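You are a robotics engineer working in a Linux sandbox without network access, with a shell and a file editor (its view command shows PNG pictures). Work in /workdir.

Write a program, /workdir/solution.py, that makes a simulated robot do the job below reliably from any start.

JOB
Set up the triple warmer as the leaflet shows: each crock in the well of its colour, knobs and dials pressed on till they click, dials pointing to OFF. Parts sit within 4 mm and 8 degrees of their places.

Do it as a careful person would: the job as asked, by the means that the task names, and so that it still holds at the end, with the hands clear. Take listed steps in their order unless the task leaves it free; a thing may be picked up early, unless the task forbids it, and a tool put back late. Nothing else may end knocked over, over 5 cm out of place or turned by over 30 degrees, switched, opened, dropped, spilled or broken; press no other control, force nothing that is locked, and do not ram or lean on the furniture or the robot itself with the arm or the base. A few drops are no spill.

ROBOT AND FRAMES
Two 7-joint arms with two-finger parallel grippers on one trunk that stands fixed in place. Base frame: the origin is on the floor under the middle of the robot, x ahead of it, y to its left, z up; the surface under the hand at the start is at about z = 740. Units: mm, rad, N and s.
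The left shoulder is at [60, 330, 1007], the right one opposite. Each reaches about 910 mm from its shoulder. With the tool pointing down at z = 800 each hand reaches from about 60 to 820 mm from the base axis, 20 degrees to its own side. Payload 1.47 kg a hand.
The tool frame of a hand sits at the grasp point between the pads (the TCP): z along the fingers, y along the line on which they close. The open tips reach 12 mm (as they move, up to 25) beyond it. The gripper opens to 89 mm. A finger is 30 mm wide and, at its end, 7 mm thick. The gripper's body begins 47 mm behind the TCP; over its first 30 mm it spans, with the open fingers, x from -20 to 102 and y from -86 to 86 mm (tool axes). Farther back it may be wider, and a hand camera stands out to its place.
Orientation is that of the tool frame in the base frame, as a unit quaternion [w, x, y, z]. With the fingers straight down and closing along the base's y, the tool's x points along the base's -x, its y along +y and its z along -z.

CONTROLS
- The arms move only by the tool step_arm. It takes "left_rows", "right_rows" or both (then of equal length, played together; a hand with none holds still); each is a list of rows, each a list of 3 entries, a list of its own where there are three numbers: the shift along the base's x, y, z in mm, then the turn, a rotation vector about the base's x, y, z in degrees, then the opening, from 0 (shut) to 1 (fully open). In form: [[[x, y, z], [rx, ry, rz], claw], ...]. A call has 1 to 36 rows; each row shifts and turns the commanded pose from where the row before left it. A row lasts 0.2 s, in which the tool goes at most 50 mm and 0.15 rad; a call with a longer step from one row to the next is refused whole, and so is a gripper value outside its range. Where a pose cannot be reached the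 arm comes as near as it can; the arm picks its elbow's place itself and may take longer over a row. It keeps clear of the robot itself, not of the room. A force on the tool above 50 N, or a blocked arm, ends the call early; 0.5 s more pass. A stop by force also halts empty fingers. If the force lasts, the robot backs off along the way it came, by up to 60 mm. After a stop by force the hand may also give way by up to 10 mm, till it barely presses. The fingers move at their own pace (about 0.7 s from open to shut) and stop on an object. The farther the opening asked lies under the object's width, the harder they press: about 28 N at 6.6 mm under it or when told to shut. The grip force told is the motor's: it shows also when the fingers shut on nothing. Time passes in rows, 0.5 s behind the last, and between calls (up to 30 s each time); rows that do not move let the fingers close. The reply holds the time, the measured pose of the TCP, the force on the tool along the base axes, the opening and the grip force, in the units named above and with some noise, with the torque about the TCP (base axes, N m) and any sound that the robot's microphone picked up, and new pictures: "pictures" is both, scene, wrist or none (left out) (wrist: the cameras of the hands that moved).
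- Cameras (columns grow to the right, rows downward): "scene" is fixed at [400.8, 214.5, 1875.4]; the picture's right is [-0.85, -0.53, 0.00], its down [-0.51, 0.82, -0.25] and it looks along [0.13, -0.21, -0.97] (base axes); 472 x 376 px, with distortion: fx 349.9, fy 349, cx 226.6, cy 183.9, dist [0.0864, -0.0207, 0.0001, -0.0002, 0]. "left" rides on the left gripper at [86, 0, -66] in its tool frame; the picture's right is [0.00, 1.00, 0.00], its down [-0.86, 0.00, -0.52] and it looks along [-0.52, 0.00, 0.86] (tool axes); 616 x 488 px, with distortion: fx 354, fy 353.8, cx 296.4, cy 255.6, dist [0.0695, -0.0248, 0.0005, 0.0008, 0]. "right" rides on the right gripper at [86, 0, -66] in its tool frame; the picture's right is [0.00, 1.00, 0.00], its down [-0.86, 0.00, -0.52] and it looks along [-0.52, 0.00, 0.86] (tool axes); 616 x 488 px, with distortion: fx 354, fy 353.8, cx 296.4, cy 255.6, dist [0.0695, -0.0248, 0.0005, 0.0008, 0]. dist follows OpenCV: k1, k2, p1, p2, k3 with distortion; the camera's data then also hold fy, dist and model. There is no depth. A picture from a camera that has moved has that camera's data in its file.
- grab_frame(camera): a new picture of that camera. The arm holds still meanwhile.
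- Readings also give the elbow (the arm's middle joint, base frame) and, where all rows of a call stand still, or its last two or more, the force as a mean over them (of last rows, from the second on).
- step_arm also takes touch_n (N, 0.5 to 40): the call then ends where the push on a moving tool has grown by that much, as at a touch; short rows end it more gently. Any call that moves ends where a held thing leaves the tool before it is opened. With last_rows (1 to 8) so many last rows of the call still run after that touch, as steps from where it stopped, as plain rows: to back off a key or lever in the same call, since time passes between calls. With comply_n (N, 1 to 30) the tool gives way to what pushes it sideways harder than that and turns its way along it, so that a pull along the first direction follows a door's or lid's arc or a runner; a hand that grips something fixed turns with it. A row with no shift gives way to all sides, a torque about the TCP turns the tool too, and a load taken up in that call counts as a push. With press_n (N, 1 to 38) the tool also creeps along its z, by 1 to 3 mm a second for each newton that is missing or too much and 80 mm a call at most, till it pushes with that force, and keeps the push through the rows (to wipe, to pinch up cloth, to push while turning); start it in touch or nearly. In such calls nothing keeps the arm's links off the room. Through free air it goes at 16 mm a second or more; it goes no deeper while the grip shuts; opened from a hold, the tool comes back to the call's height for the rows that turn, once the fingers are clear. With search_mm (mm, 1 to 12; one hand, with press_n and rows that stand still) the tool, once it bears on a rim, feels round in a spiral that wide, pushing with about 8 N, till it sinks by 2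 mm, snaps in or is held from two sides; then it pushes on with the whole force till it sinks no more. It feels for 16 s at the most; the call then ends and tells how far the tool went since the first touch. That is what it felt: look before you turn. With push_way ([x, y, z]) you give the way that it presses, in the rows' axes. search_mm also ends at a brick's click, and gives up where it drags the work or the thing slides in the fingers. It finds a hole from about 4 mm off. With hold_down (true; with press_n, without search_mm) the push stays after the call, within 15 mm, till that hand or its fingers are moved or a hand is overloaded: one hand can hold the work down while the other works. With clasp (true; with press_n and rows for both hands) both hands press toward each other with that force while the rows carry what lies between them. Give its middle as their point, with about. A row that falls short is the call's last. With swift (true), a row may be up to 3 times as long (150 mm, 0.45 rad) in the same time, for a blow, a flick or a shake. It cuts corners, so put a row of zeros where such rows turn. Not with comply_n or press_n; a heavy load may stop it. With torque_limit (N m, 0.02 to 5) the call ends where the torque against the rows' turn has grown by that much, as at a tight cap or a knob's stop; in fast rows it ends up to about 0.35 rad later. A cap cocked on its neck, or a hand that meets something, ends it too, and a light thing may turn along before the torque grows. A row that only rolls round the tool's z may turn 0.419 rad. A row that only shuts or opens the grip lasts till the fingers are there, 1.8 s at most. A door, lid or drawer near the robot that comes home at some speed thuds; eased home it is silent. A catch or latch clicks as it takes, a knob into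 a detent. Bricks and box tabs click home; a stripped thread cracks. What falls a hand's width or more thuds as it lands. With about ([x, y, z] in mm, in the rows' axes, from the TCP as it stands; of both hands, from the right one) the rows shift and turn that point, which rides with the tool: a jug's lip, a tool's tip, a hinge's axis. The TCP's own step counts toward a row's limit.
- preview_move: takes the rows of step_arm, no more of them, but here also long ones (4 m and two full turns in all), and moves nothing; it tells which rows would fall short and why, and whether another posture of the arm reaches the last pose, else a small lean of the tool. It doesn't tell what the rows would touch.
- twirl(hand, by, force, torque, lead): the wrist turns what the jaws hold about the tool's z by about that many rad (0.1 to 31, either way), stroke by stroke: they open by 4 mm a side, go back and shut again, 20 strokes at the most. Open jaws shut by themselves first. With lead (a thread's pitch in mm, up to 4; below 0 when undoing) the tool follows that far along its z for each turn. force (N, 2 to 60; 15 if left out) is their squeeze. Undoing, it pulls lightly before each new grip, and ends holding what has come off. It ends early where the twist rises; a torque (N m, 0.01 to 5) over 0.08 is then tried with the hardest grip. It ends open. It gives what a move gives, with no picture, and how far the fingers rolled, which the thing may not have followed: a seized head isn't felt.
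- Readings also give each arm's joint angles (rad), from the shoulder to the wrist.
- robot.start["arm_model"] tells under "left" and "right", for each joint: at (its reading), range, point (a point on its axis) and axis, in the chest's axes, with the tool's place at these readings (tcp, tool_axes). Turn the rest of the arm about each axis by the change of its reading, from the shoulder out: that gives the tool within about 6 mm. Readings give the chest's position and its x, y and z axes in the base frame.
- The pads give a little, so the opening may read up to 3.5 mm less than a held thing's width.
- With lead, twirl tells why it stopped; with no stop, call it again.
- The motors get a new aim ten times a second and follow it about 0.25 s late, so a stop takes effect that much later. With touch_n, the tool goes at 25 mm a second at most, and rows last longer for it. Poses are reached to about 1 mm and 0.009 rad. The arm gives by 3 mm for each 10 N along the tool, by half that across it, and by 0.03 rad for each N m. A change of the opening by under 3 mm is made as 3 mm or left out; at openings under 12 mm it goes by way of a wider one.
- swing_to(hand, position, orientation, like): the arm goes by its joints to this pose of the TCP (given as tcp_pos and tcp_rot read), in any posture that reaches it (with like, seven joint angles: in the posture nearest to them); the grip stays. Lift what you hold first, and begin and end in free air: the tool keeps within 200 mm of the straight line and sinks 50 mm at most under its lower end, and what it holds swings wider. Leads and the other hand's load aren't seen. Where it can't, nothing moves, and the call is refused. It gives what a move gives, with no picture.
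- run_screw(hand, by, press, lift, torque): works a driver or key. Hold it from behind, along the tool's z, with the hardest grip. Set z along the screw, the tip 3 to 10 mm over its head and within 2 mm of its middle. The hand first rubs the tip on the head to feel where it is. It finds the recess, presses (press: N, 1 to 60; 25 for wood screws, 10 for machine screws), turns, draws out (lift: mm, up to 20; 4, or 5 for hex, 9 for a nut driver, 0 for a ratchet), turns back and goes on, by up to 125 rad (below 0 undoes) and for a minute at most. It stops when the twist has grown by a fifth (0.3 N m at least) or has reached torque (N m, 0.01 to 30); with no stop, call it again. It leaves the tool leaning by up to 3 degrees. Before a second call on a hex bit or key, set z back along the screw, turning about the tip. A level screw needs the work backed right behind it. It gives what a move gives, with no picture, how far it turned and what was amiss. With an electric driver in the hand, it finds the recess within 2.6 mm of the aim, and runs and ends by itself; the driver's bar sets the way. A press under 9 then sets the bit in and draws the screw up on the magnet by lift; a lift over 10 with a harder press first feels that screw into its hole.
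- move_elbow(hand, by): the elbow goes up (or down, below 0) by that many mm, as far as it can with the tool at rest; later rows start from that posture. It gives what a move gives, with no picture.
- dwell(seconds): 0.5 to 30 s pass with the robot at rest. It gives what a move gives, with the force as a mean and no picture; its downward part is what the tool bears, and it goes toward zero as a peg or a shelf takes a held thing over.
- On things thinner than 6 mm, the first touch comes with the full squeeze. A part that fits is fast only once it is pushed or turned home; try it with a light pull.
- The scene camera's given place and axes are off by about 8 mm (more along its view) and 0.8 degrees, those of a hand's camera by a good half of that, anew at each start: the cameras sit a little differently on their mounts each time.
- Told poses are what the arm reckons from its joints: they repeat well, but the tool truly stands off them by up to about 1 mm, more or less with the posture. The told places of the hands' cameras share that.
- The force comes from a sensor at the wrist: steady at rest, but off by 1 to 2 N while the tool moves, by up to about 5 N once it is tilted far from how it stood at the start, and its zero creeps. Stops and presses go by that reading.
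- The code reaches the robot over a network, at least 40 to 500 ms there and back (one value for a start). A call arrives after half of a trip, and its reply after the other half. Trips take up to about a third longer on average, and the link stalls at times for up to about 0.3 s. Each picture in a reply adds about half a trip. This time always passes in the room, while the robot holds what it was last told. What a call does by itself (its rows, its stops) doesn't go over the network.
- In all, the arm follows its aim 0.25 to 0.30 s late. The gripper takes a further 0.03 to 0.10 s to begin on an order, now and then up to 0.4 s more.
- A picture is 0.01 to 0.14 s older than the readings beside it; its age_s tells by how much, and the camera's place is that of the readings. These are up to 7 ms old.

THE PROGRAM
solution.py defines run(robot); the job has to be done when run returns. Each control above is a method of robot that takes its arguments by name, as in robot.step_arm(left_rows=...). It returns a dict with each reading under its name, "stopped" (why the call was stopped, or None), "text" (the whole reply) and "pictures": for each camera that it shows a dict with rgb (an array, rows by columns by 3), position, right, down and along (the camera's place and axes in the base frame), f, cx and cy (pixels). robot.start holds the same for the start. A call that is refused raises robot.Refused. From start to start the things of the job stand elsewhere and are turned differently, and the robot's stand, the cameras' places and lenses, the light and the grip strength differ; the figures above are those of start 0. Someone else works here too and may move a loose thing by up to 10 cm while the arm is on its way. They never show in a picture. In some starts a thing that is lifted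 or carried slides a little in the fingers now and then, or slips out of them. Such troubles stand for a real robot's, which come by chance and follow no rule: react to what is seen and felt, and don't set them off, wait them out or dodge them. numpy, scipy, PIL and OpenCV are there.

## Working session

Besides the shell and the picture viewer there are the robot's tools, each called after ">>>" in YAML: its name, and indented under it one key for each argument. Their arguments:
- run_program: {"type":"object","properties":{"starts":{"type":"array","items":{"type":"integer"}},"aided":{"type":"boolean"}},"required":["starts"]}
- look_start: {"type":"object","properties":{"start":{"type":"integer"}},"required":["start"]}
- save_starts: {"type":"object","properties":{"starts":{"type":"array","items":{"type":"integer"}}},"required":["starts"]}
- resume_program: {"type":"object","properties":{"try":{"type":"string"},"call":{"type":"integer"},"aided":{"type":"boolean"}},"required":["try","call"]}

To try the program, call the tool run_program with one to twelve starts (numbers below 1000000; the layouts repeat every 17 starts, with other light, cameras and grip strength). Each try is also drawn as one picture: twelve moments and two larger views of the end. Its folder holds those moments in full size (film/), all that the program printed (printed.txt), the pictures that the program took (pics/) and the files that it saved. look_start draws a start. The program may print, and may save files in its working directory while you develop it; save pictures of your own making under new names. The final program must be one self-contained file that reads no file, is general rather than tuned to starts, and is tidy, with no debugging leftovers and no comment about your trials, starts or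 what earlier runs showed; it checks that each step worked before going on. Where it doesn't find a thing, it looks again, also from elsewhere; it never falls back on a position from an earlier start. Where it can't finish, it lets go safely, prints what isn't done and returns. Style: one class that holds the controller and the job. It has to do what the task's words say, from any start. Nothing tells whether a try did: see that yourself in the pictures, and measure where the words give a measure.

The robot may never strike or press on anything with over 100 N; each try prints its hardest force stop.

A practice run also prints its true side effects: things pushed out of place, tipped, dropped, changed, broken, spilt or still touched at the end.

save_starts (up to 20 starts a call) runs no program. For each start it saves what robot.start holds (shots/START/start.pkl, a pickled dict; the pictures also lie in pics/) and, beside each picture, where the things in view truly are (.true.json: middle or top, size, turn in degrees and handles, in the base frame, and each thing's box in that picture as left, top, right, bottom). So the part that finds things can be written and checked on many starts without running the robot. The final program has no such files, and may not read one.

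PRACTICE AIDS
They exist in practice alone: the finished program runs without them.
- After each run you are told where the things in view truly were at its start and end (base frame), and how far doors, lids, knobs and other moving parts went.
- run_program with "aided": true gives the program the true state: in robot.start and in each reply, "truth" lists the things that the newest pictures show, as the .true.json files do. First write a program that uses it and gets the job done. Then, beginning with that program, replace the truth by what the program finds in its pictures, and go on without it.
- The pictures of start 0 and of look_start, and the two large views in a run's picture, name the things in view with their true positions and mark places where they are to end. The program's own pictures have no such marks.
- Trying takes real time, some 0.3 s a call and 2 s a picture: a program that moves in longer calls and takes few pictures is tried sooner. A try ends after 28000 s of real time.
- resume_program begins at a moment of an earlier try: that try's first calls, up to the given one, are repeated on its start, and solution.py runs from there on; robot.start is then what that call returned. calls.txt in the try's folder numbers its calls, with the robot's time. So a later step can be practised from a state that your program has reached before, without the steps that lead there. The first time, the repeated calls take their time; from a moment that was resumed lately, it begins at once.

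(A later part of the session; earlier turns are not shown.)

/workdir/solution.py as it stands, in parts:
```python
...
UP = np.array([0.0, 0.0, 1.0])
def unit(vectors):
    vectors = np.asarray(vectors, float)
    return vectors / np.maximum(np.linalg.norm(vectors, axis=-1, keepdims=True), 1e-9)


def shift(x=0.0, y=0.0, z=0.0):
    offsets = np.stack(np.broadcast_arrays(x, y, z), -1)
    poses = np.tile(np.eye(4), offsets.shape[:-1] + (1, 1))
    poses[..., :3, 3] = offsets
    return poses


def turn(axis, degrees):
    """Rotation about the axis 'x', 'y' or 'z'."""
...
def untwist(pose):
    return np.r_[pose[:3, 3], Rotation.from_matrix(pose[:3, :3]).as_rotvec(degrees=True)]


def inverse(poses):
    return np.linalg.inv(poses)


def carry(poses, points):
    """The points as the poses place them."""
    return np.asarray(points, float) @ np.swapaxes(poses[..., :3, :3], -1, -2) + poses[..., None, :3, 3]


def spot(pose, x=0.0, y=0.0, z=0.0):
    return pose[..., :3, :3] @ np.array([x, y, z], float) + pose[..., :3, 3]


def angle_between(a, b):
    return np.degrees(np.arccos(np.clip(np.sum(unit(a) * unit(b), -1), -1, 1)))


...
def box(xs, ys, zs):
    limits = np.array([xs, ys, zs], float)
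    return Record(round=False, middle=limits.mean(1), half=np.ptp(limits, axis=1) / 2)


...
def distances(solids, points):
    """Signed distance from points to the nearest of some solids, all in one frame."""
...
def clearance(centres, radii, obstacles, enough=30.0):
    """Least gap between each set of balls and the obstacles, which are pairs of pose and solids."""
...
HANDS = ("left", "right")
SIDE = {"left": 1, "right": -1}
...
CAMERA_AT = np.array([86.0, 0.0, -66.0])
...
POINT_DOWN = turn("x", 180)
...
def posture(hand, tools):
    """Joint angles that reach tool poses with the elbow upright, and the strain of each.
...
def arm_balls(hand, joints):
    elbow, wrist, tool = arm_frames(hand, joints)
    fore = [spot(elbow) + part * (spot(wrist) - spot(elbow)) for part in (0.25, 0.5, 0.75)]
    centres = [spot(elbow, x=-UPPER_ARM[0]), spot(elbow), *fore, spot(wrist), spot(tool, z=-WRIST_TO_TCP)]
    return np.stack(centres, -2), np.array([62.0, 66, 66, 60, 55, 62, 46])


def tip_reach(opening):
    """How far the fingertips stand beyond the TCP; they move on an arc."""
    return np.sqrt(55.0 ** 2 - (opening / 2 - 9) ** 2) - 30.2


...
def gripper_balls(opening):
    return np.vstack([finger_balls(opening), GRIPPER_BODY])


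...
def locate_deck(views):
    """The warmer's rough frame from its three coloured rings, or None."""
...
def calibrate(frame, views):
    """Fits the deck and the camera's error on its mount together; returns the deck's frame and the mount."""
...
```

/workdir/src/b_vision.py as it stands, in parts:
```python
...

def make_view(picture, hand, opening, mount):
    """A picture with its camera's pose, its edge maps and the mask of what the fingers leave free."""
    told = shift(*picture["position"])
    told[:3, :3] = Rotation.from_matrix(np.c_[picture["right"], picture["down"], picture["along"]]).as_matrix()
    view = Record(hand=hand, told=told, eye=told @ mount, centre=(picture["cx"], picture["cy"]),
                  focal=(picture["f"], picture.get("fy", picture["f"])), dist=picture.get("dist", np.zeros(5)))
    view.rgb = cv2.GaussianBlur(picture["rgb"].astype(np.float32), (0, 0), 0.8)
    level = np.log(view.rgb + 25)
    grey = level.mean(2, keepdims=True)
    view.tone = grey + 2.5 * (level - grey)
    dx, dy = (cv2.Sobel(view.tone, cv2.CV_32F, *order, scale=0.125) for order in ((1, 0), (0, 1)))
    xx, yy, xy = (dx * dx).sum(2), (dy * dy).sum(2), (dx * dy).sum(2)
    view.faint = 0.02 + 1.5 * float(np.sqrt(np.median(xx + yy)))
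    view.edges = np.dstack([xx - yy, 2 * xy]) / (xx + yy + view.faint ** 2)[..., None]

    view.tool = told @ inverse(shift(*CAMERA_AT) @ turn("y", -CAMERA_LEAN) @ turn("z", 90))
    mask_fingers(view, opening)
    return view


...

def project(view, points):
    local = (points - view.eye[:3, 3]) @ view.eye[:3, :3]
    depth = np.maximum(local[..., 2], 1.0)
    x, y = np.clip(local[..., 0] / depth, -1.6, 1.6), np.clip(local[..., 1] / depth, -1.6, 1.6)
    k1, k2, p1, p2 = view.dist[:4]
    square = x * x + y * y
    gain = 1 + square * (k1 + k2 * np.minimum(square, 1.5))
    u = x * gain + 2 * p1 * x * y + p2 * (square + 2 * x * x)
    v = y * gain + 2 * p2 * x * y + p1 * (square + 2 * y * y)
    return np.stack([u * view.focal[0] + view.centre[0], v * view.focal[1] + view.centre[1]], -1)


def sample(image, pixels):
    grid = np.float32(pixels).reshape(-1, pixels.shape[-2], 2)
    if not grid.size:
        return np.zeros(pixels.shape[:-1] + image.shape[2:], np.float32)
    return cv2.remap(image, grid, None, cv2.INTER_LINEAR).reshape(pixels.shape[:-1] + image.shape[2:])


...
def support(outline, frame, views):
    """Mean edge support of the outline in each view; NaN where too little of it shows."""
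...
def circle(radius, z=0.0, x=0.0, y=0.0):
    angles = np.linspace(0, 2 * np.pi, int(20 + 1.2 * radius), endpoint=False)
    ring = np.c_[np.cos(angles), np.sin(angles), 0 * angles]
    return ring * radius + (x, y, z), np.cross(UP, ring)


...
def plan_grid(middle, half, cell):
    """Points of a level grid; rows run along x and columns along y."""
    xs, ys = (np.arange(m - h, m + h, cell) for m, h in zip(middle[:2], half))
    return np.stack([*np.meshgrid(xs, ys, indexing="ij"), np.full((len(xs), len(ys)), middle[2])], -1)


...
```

View /workdir/dev/a.jpg

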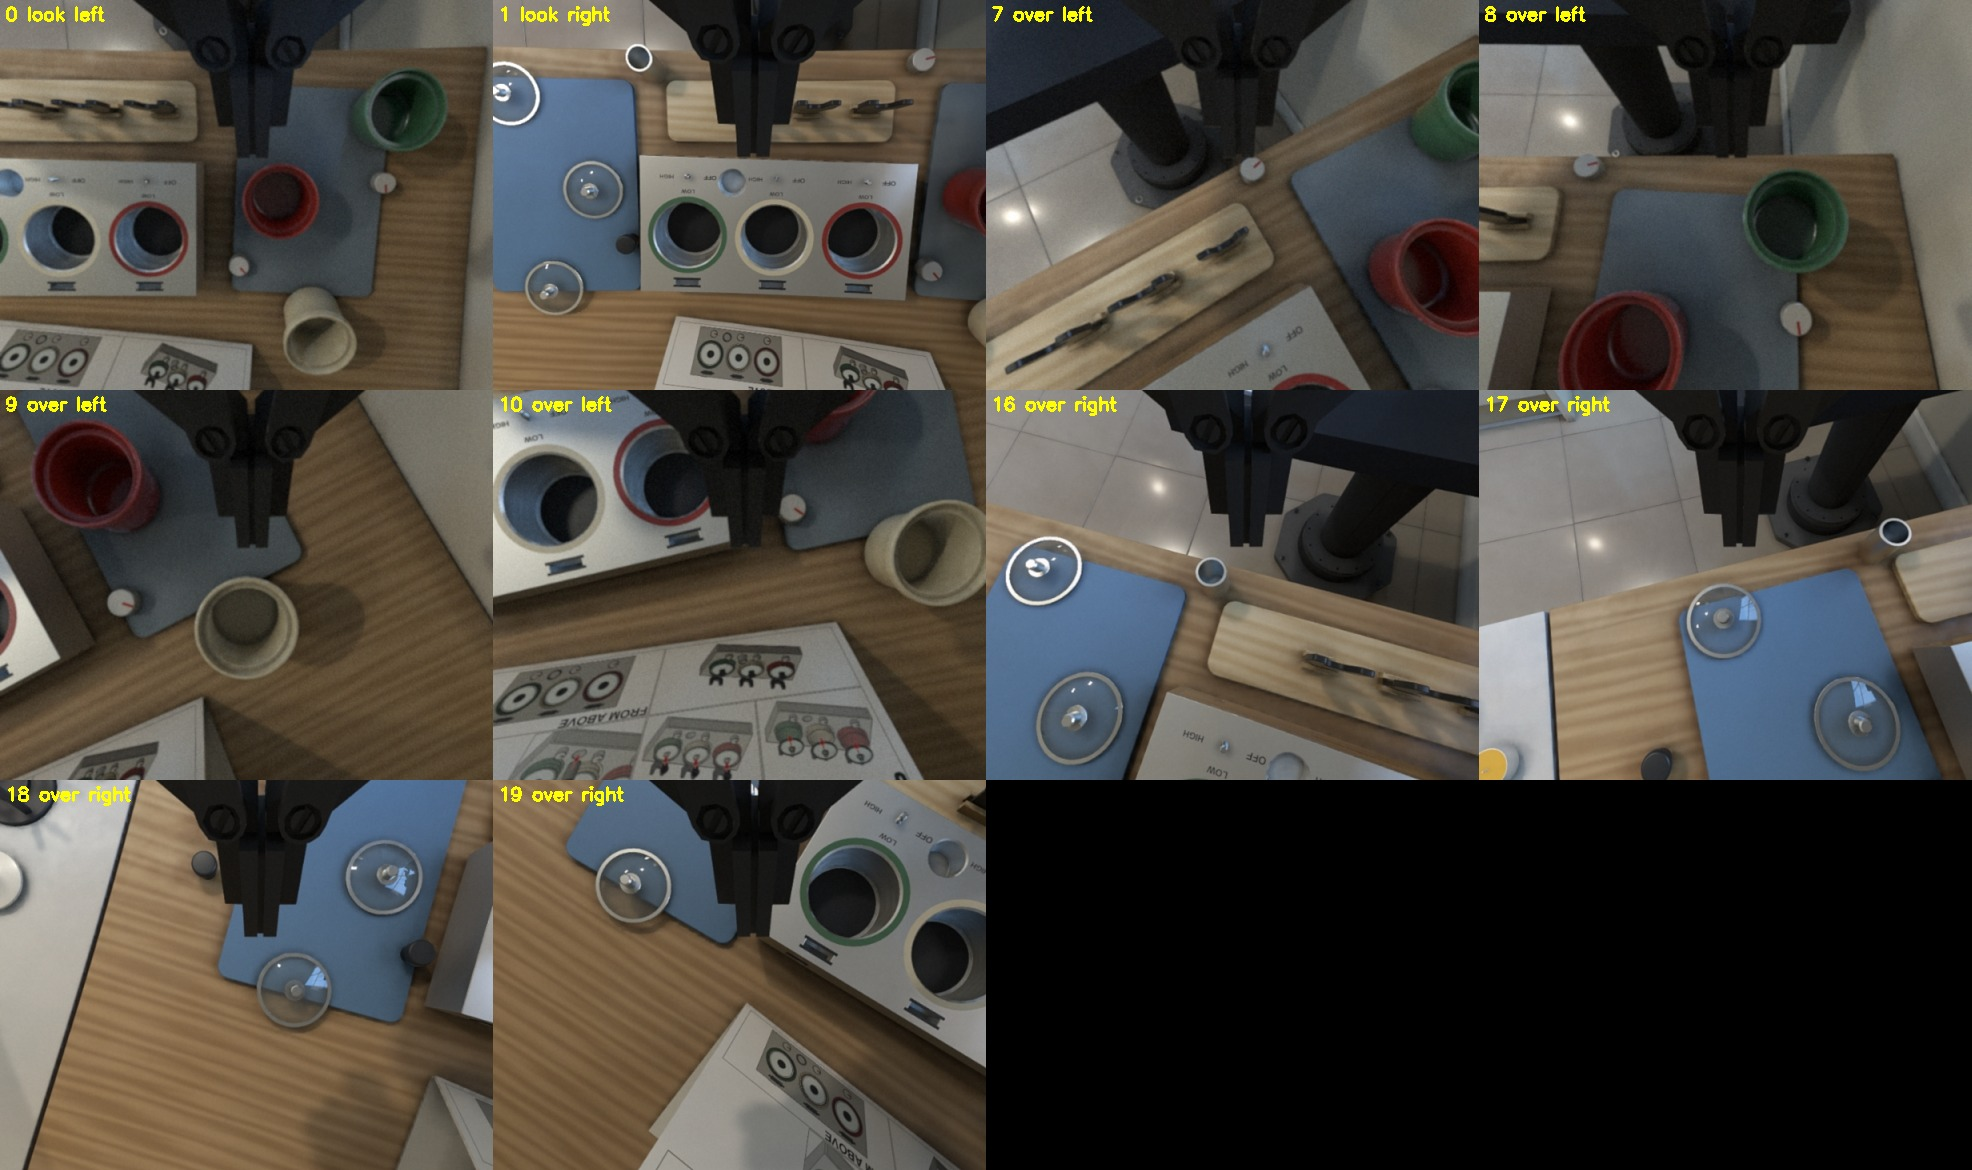

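```bash
cd /workdir && cat > dev/t2.py <<'E'
import re,numpy as np,cv2
lay={};k=None
for l in open('dev/truths.txt'):
    if l.startswith('--'): k=int(l[2:]); lay[k]=[]; continue
    m=re.match(r'\s*(.*?) \[(.*?)\] \[(.*?)\] (\S+) (\S+)',l)
    lay[k].append((m[1],np.array(eval(m[2])),float(m[4]),float(m[5])))
im=np.full((800,1500,3),255,np.uint8)
col={'dial':(120,120,120),'knob':(0,0,0),'rest':(0,120,200),'crock':(0,0,255),'lid':(255,0,0),'cup':(0,180,0),'warmer':(200,0,200)}
for k,v in lay.items():
    w=[t for t in v if 'warmer' in t[0]][0]
    print(k,w[1],w[2],len(v))
    for n,c,y,t in v:
        d=c-w[1]; kind=n.split()[-1]
        cv2.circle(im,(int(750-d[1]),int(400-d[0])),{'crock':51,'lid':44}.get(kind,15),col[kind],1); cv2.putText(im,str(k),(int(745-d[1]),int(404-d[0])),0,.35,col[kind])
for x in range(-300,301,100): cv2.putText(im,str(x),(0,400-x),0,.5,0)
for y in range(-700,701,100): cv2.putText(im,str(y),(740-y,790),0,.5,0)
cv2.rectangle(im,(750-185,305),(750+185,495),(200,0,200))
cv2.imwrite('dev/a.png',im)
E
python dev/t2.py
```

```text
0 [ 650 -117  780] -92.0 16
1 [505  -8 780] -90.0 16
2 [605 -58 780] -90.0 16
3 [ 503 -109  780] -90.0 16
4 [655  92 780] -90.0 16
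5 [605  92 780] -90.0 16
6 [664  -4 780] -94.0 16
7 [ 608 -103  780] -90.0 16
8 [625  96 780] -84.0 16
9 [605 -90 780] -89.0 16
10 [619  46 780] -88.0 16
11 [605  42 780] -90.0 16
12 [705  42 780] -90.0 16
13 [505  -8 780] -90.0 16
14 [655  42 780] -90.0 16
15 [570 -54 780] -90.0 16
16 [595  38 780] -91.0 16
```

View /workdir/dev/a.png

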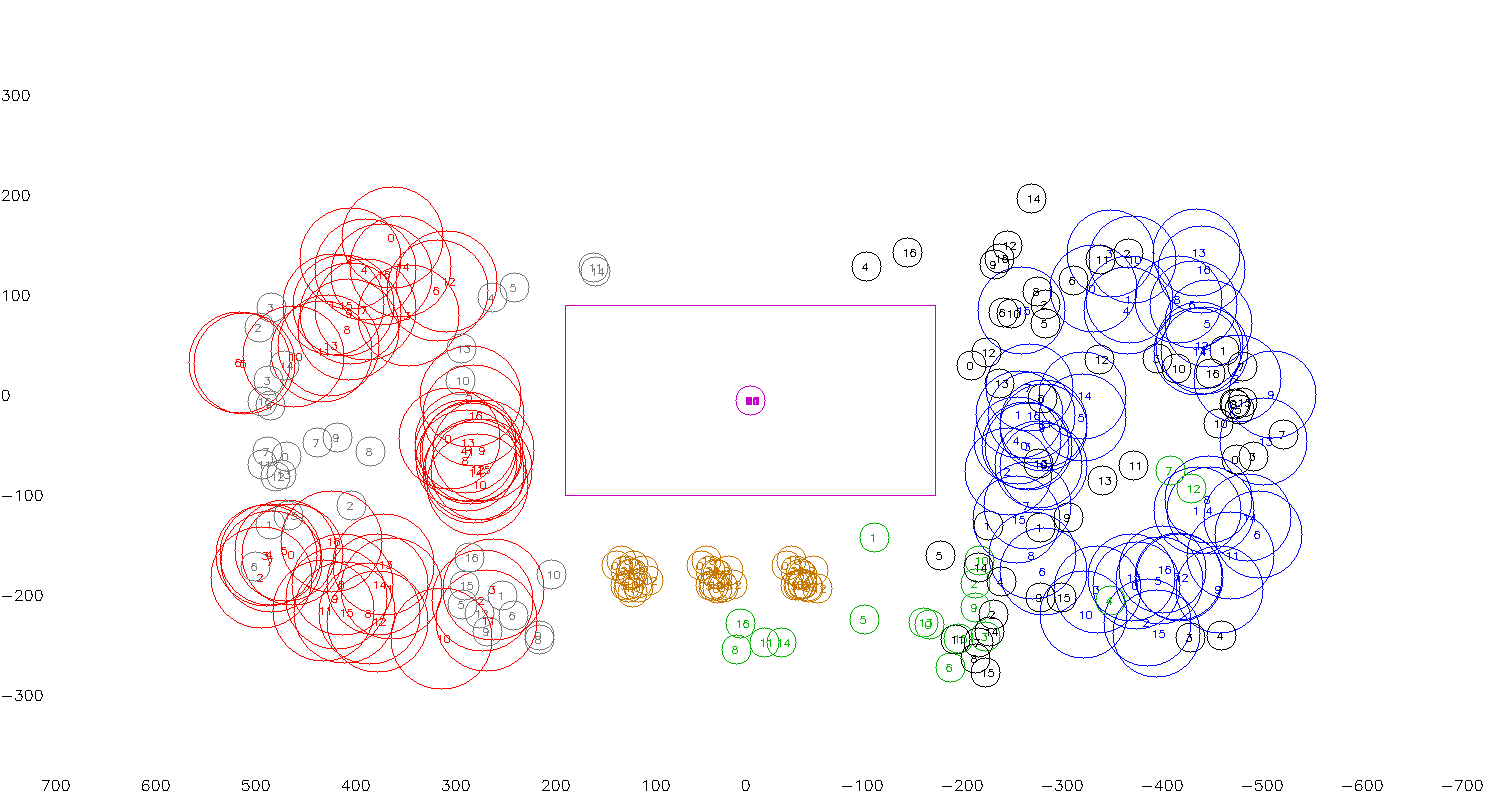

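```bash
cd /workdir && python - <<'E'
import re
s=open('src/b_vision.py').read()
a=s.index('def make_view'); b=s.index('def project')
s=s[:a]+'''def make_view(picture, hand, tool, opening, mount):
    """A picture with its camera's pose, its edge maps and the mask of what the fingers leave free."""
    told = shift(*picture["position"])
    told[:3, :3] = Rotation.from_matrix(np.c_[picture["right"], picture["down"], picture["along"]]).as_matrix()
    view = Record(hand=hand, tool=tool, opening=opening, told=told, centre=(picture["cx"], picture["cy"]),
                  focal=(picture["f"], picture.get("fy", picture["f"])), dist=picture.get("dist", np.zeros(5)))
    view.rgb = cv2.GaussianBlur(picture["rgb"].astype(np.float32), (0, 0), 0.8)
    level = np.log(view.rgb + 25)
    grey = level.mean(2, keepdims=True)
    view.tone = grey + 2.5 * (level - grey)
    dx, dy = (cv2.Sobel(view.tone, cv2.CV_32F, *order, scale=0.125) for order in ((1, 0), (0, 1)))
    xx, yy, xy = (dx * dx).sum(2), (dy * dy).sum(2), (dx * dy).sum(2)
    view.faint = 0.02 + 1.5 * float(np.sqrt(np.median(xx + yy)))
    view.edges = np.dstack([xx - yy, 2 * xy]) / (xx + yy + view.faint ** 2)[..., None]
    mount_camera(view, mount)
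    return view


def mount_camera(view, mount):
    """Corrects a view by the camera's error on its mount (None while unknown) and masks the fingers."""
    view.eye = view.told if mount is None else view.told @ mount
    view.free = np.zeros(view.rgb.shape[:2], np.float32)
    view.free[4:-4, 4:-4] = 1
    half, tip, spare = view.opening / 2, tip_reach(view.opening), 7 if mount is None else 1
    pieces = [(15, (0, 7.5), (0, 45)), (11, (0, 14), (9, 45)), (14, (2, 23), (36, 56)), (7, (8, 54), (46, 75))]
    for side, (width, across, back) in itertools.product((1, -1), pieces):
        corners = itertools.product((-width - spare, width + spare), across + np.array([-spare, spare]),
                                    back + np.array([-spare, 0]))
        pixels = project(view, carry(view.tool, [(x, side * (half + y), tip - z) for x, y, z in corners]))
        cv2.fillConvexPoly(view.free, cv2.convexHull(np.int32(pixels)), 0)


'''+s[b:]
open('src/b_vision.py','w').write(s)
E
cat > dev/survey.py <<'E'
import pickle
class S:
    def __init__(s,robot):
        s.robot=robot; s.state=dict(robot.start); s.log=[]; s.truth={}; s.mount={h:None for h in HANDS}; s.views=[]
        s.obstacles=[(np.eye(4),[box((-500,2000),(-2000,2000),(0,880)),box((-500,2000),(470,2000),(0,2000))])]
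    def take(s,r):
        s.state.update(r)
        for t in r.get('truth') or []: s.truth[(t['name'],tuple(t['centre']))]=t
        if r['stopped']: print('STOP',r['stopped'])
        return r
    def tool(s,h):
        T=shift(*s.state[h+'_tcp_pos']); T[:3,:3]=Rotation.from_quat(np.roll(s.state[h+'_tcp_rot'],-1)).as_matrix(); return T
    def swing(s,h,T):
        q,c=posture(h,T); x,y,z,w=Rotation.from_matrix(T[:3,:3]).as_quat()
        try: s.take(s.robot.swing_to(hand=h,position=T[:3,3].tolist(),orientation=[w,x,y,z],like=q.tolist()))
        except s.robot.Refused as e: print('REFUSED',e,h,T[:3,3],q,c); return
    def snap(s,h,tag):
        r=s.take(s.robot.grab_frame(camera=h)); p=r['pictures'][h]
        s.log.append(dict(tag=tag,hand=h,pic=p,tool=s.tool(h),opening=s.state[h+'_opening'],q=s.state[h+'_joint angles']))
        v=make_view(p,h,s.tool(h),s.state[h+'_opening'],s.mount[h]); s.views.append(v); return v
    def viewpoints(s,h,target,dist,yaws=range(-165,166,15),tilts=range(-15,61,15),aims=(31,16)):
        yaw,tilt,aim=np.array(list(itertools.product(yaws,tilts,aims))).T
        R=turn('z',yaw)@turn('y',-tilt)@POINT_DOWN
        T=shift(*target)@R@shift(dist*np.sin(np.radians(aim)),0,-dist*np.cos(np.radians(aim)))@shift(*-CAMERA_AT)
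        q,c=posture(h,T); g=gripper_balls(0); a,r=arm_balls(h,q)
        ok=np.isfinite(c)&(clearance(carry(T,g[:,:3]),g[:,3],s.obstacles)>5)&(clearance(a,r,s.obstacles)>5)
        return T[ok],q[ok],(c+(aim!=31)*.3)[ok],unit(spot(T,*CAMERA_AT)-target)[ok]
def cover(v,eye,P):
    w=Record(**{**vars(v),'eye':eye}); d=eye[:3,3]-P
    return sample(v.free,project(w,P))*np.clip((45-angle_between(d,UP))/20,0,1)*np.clip((600-np.linalg.norm(d,axis=1))/150,0,1)
def run(robot):
    s=S(robot); s.take(robot.start)
    s.take(robot.step_arm(left_rows=[[[0,0,0],[0,0,0],0]],right_rows=[[[0,0,0],[0,0,0],0]]))
    park={h:shift(340,SIDE[h]*330,1080)@turn('y',-15)@POINT_DOWN for h in HANDS}
    for h in HANDS: s.swing(h,park[h])
    vs=[]
    for h in HANDS:
        s.swing(h,shift(520,SIDE[h]*150,1090)@turn('y',-38)@POINT_DOWN); vs.append(s.snap(h,'look'))
    W=locate_deck(vs); print('deck',None if W is None else untwist(W).round(1))
    cal={}
    if W is not None:
      for h in HANDS: s.swing(h,park[h])
      s.obstacles=[(W,[box((-900,2000),(-2000,2000),(-800,70)),box((170,900),(-300,300),(0,260))]),(shift(0,W[1,3]),[box((-900,2000),(540,2000),(-800,2000))])]
      for h in HANDS:
        sg=SIDE[h]
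        T,q,c,d=s.viewpoints(h,spot(W,0,sg*60),230); pick=[]
        for k in range(5):
            if pick: gain=np.min([np.linalg.norm(T[:,:3,:3]-T[i,:3,:3],axis=(1,2)) for i in pick],0)
            else: gain=0
            pick.append(int(np.argmax(gain-.5*c-np.maximum(0,angle_between(d,UP)-40)/20)))
        vs=[]
        for i in sorted(pick,key=lambda i:q[i,6]): s.swing(h,T[i]); vs.append(s.snap(h,'cal'))
        W2,M=calibrate(W,vs); s.mount[h]=M; cal[h]=W2
        mine=[v for v in s.views if v.hand==h]
        for v in mine: mount_camera(v,M)
        print('cal',h,untwist(W2).round(1).tolist(),untwist(M).round(1).tolist(),support(deck_outline,W2,vs).round(2))
        P=plan_grid((W[0,3]-40,W[1,3]+sg*285,755),(270,285),25).reshape(-1,3)
        P=P[distances([box((-95,95),(-185,185),(-200,200))],carry(inverse(W),P))>0]
        seen=sum(cover(v,v.eye,P) for v in mine if v not in vs or 1) if 0 else sum(cover(v,v.eye,P) for v in mine[:1])
        c=[s.viewpoints(h,t,380,range(-90,91,30),(20,35,50),(31,)) for t in plan_grid((W[0,3]-20,W[1,3]+sg*300,755),(260,300),75).reshape(-1,3)]
        T,cost=np.vstack([k[0] for k in c]),np.hstack([k[2] for k in c])
        E=T@inverse(vs[0].tool)@vs[0].eye; C=np.array([cover(vs[0],e,P) for e in E]); pick=[]
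        for k in range(7):
            g=C@(0.2**seen)/len(P)/(1+.3*cost); i=g.argmax()
            if g[i]<0.035: break
            pick.append(i); seen=seen+C[i]
        print(h,len(pick),'cover',(seen>.5).mean().round(2),(seen>1.5).mean().round(2))
        while pick:
            i=min(pick,key=lambda i:np.abs(posture(h,T[i])[0]-s.state[h+'_joint angles']).max()); pick.remove(i)
            s.swing(h,T[i]); s.snap(h,'over')
        s.swing(h,park[h])
    pickle.dump(dict(log=s.log,truth=list(s.truth.values()),mount=s.mount,deck=cal),open('survey.pkl','wb'))
E
sed -i 's/seen=sum(cover(v,v.eye,P) for v in mine if v not in vs or 1) if 0 else sum/seen=sum/' dev/survey.py
cat src/a_* src/b_* src/c_* dev/survey.py > solution.py; python -c "import solution"
```

```text
(no output)
```

>>> run_program:
  starts: [1,2,3,4]
  aided: true

```text
start 1: the program ran to its end; ended at 77 s after 49 calls; force stops 0; side effects: none; picture: runs/009_start1/film.png
truly, at the start (base frame, mm): triple warmer middle [505.0, -8.0, 780.0], turned -90.0 degrees; small red crock middle [454.0, 270.0, 787.0], turned -91.0 degrees; small lid middle [395.0, -455.0, 763.0], turned -44.0 degrees; lid rest middle [335.0, 117.0, 792.0], turned -90.0 degrees; small cream crock middle [601.0, 409.0, 787.0], turned -170.0 degrees; small lid middle [491.0, -277.0, 764.0], turned -85.0 degrees; lid rest middle [335.0, 32.0, 792.0], turned -90.0 degrees; small green crock middle [317.0, 351.0, 787.0], turned 26.0 degrees; small lid middle [606.0, -387.0, 764.0], turned -113.0 degrees; lid rest middle [335.0, -53.0, 792.0], turned -90.0 degrees; spoon cup middle [368.0, -132.0, 781.0], turned 38.0 degrees; lid knob middle [378.0, -298.0, 763.0], turned 71.0 degrees; grey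 dial middle [310.0, 240.0, 759.0], turned -62.0 degrees; lid knob middle [555.0, -482.0, 753.0], turned 146.0 degrees; grey dial middle [381.0, 472.0, 749.0], turned 144.0 degrees; lid knob middle [380.0, -246.0, 763.0], turned -40.0 degrees
truly, at the end (base frame, mm): triple warmer middle [505.0, -8.0, 780.0], turned -90.0 degrees; small red crock middle [454.0, 270.0, 787.0], turned -91.0 degrees; small lid middle [395.0, -455.0, 763.0], turned -44.0 degrees; lid rest middle [335.0, 117.0, 792.0], turned -90.0 degrees; small cream crock middle [601.0, 409.0, 787.0], turned -170.0 degrees; small lid middle [491.0, -277.0, 764.0], turned -85.0 degrees; lid rest middle [335.0, 32.0, 792.0], turned -90.0 degrees; small green crock middle [317.0, 351.0, 787.0], turned 26.0 degrees; small lid middle [606.0, -387.0, 764.0], turned -113.0 degrees; lid rest middle [335.0, -53.0, 792.0], turned -90.0 degrees; spoon cup middle [368.0, -132.0, 781.0], turned 38.0 degrees; lid knob middle [378.0, -298.0, 763.0], turned 71.0 degrees; grey dial middle [310.0, 240.0, 759.0], turned -62.0 degrees; lid knob middle [555.0, -482.0, 753.0], turned 146.0 degrees; grey dial middle [381.0, 472.0, 749.0], turned 144.0 degrees; lid knob middle [380.0, -246.0, 763.0], turned -40.0 degrees
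deck [503.  -16.5 808.    0.    0.    2. ]
cal left [505.2, -7.0, 808.9, 0.0, 0.0, -0.4] [-0.2, 3.4, 0.3, 0.2, 0.1, -0.3] [0.85 0.9  0.86 0.91 0.89]
left 4 cover 0.99 0.75
cal right [505.3, -8.1, 807.1, -0.0, -0.0, 0.2] [-5.6, -4.2, -2.8, 0.1, 0.0, 0.1] [0.89 0.88 0.88 0.9  0.93]
right 5 cover 1.0 0.88

start 2: the program ran to its end; ended at 76 s after 47 calls; force stops 0; side effects: none; picture: runs/009_start2/film.png
truly, at the start (base frame, mm): triple warmer middle [605.0, -58.0, 780.0], turned -90.0 degrees; small red crock middle [405.0, 210.0, 787.0], turned -66.0 degrees; small lid middle [383.0, -455.0, 764.0], turned 147.0 degrees; lid rest middle [435.0, 67.0, 792.0], turned -90.0 degrees; small cream crock middle [747.0, 342.0, 783.0], turned 12.0 degrees; small lid middle [534.0, -316.0, 764.0], turned 84.0 degrees; lid rest middle [435.0, -18.0, 792.0], turned -90.0 degrees; small green crock middle [428.0, 431.0, 783.0], turned 10.0 degrees; small lid middle [627.0, -545.0, 760.0], turned 123.0 degrees; lid rest middle [435.0, -103.0, 792.0], turned -90.0 degrees; spoon cup middle [422.0, -283.0, 766.0], turned -180.0 degrees; lid knob middle [391.0, -301.0, 763.0], turned 91.0 degrees; grey dial middle [500.0, 341.0, 759.0], turned -104.0 degrees; lid knob middle [752.0, -436.0, 753.0], turned -101.0 degrees; grey dial middle [678.0, 433.0, 756.0], turned 51.0 degrees; lid knob middle [701.0, -353.0, 763.0], turned 176.0 degrees
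truly, at the end (base frame, mm): triple warmer middle [605.0, -58.0, 780.0], turned -90.0 degrees; small red crock middle [405.0, 210.0, 787.0], turned -66.0 degrees; small lid middle [383.0, -455.0, 764.0], turned 147.0 degrees; lid rest middle [435.0, 67.0, 792.0], turned -90.0 degrees; small cream crock middle [747.0, 342.0, 783.0], turned 12.0 degrees; small lid middle [534.0, -316.0, 764.0], turned 84.0 degrees; lid rest middle [435.0, -18.0, 792.0], turned -90.0 degrees; small green crock middle [428.0, 431.0, 783.0], turned 10.0 degrees; small lid middle [627.0, -545.0, 760.0], turned 123.0 degrees; lid rest middle [435.0, -103.0, 792.0], turned -90.0 degrees; spoon cup middle [422.0, -283.0, 766.0], turned -180.0 degrees; lid knob middle [391.0, -301.0, 763.0], turned 91.0 degrees; grey dial middle [500.0, 341.0, 759.0], turned -104.0 degrees; lid knob middle [752.0, -436.0, 753.0], turned -101.0 degrees; grey dial middle [678.0, 433.0, 756.0], turned 51.0 degrees; lid knob middle [701.0, -353.0, 763.0], turned 176.0 degrees
deck [605. -56. 808.   0.   0.   0.]
cal left [606.0, -58.2, 807.8, -0.0, 0.0, 0.0] [-2.6, 1.1, -7.6, -0.5, 0.2, 0.4] [0.82 0.82 0.86 0.88 0.9 ]
left 4 cover 0.99 0.76
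cal right [605.8, -57.8, 807.2, 0.0, -0.0, -0.3] [2.7, -2.8, 0.2, -0.3, 0.2, -0.2] [0.84 0.87 0.89 0.87 0.89]
right 4 cover 0.99 0.81

start 3: the program ran to its end; ended at 72 s after 47 calls; force stops 0; side effects: none; picture: runs/009_start3/film.png
truly, at the start (base frame, mm): triple warmer middle [503.0, -109.0, 780.0], turned -90.0 degrees; small red crock middle [314.0, 148.0, 787.0], turned -137.0 degrees; small lid middle [314.0, -456.0, 764.0], turned -178.0 degrees; lid rest middle [311.0, 9.0, 792.0], turned -88.0 degrees; small cream crock middle [588.0, 233.0, 787.0], turned 94.0 degrees; small lid middle [457.0, -387.0, 764.0], turned -90.0 degrees; lid rest middle [315.0, -76.0, 792.0], turned -88.0 degrees; small green crock middle [348.0, 375.0, 783.0], turned 14.0 degrees; small lid middle [650.0, -469.0, 760.0], turned 77.0 degrees; lid rest middle [319.0, -161.0, 792.0], turned -88.0 degrees; spoon cup middle [267.0, -344.0, 771.0], turned -92.0 degrees; lid knob middle [266.0, -549.0, 753.0], turned 166.0 degrees; grey dial middle [523.0, 373.0, 749.0], turned -42.0 degrees; lid knob middle [447.0, -612.0, 753.0], turned -95.0 degrees; grey dial middle [596.0, 370.0, 749.0], turned -28.0 degrees; lid knob middle [545.0, -516.0, 763.0], turned -23.0 degrees
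truly, at the end (base frame, mm): triple warmer middle [503.0, -109.0, 780.0], turned -90.0 degrees; small red crock middle [314.0, 148.0, 787.0], turned -137.0 degrees; small lid middle [314.0, -456.0, 764.0], turned -178.0 degrees; lid rest middle [311.0, 9.0, 792.0], turned -88.0 degrees; small cream crock middle [588.0, 233.0, 787.0], turned 94.0 degrees; small lid middle [457.0, -387.0, 764.0], turned -90.0 degrees; lid rest middle [315.0, -76.0, 792.0], turned -88.0 degrees; small green crock middle [348.0, 375.0, 783.0], turned 14.0 degrees; small lid middle [650.0, -469.0, 760.0], turned 77.0 degrees; lid rest middle [319.0, -161.0, 792.0], turned -88.0 degrees; spoon cup middle [267.0, -344.0, 771.0], turned -92.0 degrees; lid knob middle [266.0, -549.0, 753.0], turned 166.0 degrees; grey dial middle [523.0, 373.0, 749.0], turned -42.0 degrees; lid knob middle [447.0, -612.0, 753.0], turned -95.0 degrees; lid knob middle [545.0, -516.0, 763.0], turned -23.0 degrees; grey dial middle [540.0, 127.0, 759.0], turned 98.0 degrees
deck [ 507. -106.  808.    0.    0.    0.]
cal left [502.9, -109.5, 807.3, -0.0, -0.0, -0.1] [0.9, 1.6, -4.9, -0.3, 0.1, 0.3] [0.86 0.88 0.88 0.9  0.88]
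left 4 cover 0.99 0.75
cal right [501.9, -108.7, 807.9, 0.0, 0.0, -0.0] [-3.8, 0.1, -8.1, -0.4, 0.0, 0.4] [0.9  0.88 0.9  0.89 0.9 ]
right 4 cover 0.98 0.79

start 4: the program ran to its end; ended at 75 s after 47 calls; force stops 0; side effects: none; picture: runs/009_start4/film.png
truly, at the start (base frame, mm): triple warmer middle [655.0, 92.0, 780.0], turned -90.0 degrees; small red crock middle [605.0, 377.0, 787.0], turned -90.0 degrees; small lid middle [545.0, -368.0, 764.0], turned -85.0 degrees; lid rest middle [468.0, 214.0, 792.0], turned -89.0 degrees; small cream crock middle [786.0, 477.0, 785.0], turned -28.0 degrees; small lid middle [615.0, -175.0, 764.0], turned -160.0 degrees; lid rest middle [469.0, 129.0, 792.0], turned -89.0 degrees; small green crock middle [501.0, 572.0, 783.0], turned 27.0 degrees; small lid middle [745.0, -285.0, 764.0], turned -3.0 degrees; lid rest middle [470.0, 44.0, 792.0], turned -89.0 degrees; spoon cup middle [455.0, -268.0, 781.0], turned -115.0 degrees; lid knob middle [474.0, -159.0, 763.0], turned 142.0 degrees; grey dial middle [650.0, 572.0, 749.0], turned 4.0 degrees; lid knob middle [420.0, -379.0, 753.0], turned 156.0 degrees; grey dial middle [758.0, 350.0, 759.0], turned 143.0 degrees; lid knob middle [789.0, -24.0, 753.0], turned 2.0 degrees
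truly, at the end (base frame, mm): triple warmer middle [655.0, 92.0, 780.0], turned -90.0 degrees; small red crock middle [605.0, 377.0, 787.0], turned -90.0 degrees; small lid middle [545.0, -368.0, 764.0], turned -85.0 degrees; lid rest middle [468.0, 214.0, 792.0], turned -89.0 degrees; small cream crock middle [786.0, 477.0, 785.0], turned -28.0 degrees; small lid middle [615.0, -175.0, 764.0], turned -160.0 degrees; lid rest middle [469.0, 129.0, 792.0], turned -89.0 degrees; small green crock middle [501.0, 572.0, 783.0], turned 27.0 degrees; small lid middle [745.0, -285.0, 764.0], turned -3.0 degrees; spoon cup middle [455.0, -268.0, 781.0], turned -115.0 degrees; lid knob middle [474.0, -159.0, 763.0], turned 142.0 degrees; grey dial middle [650.0, 572.0, 749.0], turned 4.0 degrees; lid knob middle [420.0, -379.0, 753.0], turned 156.0 degrees; grey dial middle [758.0, 350.0, 759.0], turned 143.0 degrees; lid knob middle [789.0, -24.0, 753.0], turned 2.0 degrees; grey dial middle [691.0, 326.0, 759.0], turned -20.0 degrees
deck [661.  92. 808.   0.   0.   0.]
cal left [653.6, 93.5, 808.9, -0.0, 0.0, 0.1] [-1.1, 4.8, 5.6, -0.6, 0.1, -0.2] [0.86 0.87 0.9  0.89 0.93]
left 4 cover 0.98 0.78
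cal right [653.9, 92.8, 807.9, -0.0, -0.0, 0.4] [-3.0, 2.0, -12.7, 0.1, -0.2, -0.1] [0.83 0.88 0.84 0.88 0.9 ]
right 4 cover 0.99 0.86
```

```bash
cd /workdir && python - <<'E'
s=open('dev/survey.py').read()
s=s.replace("""            s.swing(h,T[i]); s.snap(h,'over')
""","""            s.swing(h,T[i]); s.snap(h,'over')
        for t in sorted(s.truth.values(),key=lambda t:t['centre'][1]):
            c0=np.array(t['centre'],float); kind=t['name'].split()[-1]
            if kind=='warmer' or (kind in('crock','dial','rest'))!=(h=='left'): continue
            T,q,c,d=s.viewpoints(h,c0,220 if kind!='crock' else 230)
            if not len(T): print('noview',t['name'],c0); continue
            a=angle_between(d,UP); c=c+np.maximum(0,np.abs(a-27)-8)/12+.2*np.abs(q[:,6])
            i=c.argmin(); j=(c+np.maximum(0,45-angle_between(d,d[i]))/10).argmin()
            for k in (i,j): s.swing(h,T[k]); s.snap(h,'close'); s.log[-1]['truth']=t
""").replace("print('cal',h","0 and print('cal',h").replace("print(h,len(pick)","0 and print(h,len(pick)")
open('dev/survey.py','w').write(s)
E
cat src/a_* src/b_* src/c_* dev/survey.py > solution.py; python -c "import solution"; df -h /workdir | tail -1
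```

```text
/dev/vda        252G  1.7G   80G   3% /
```

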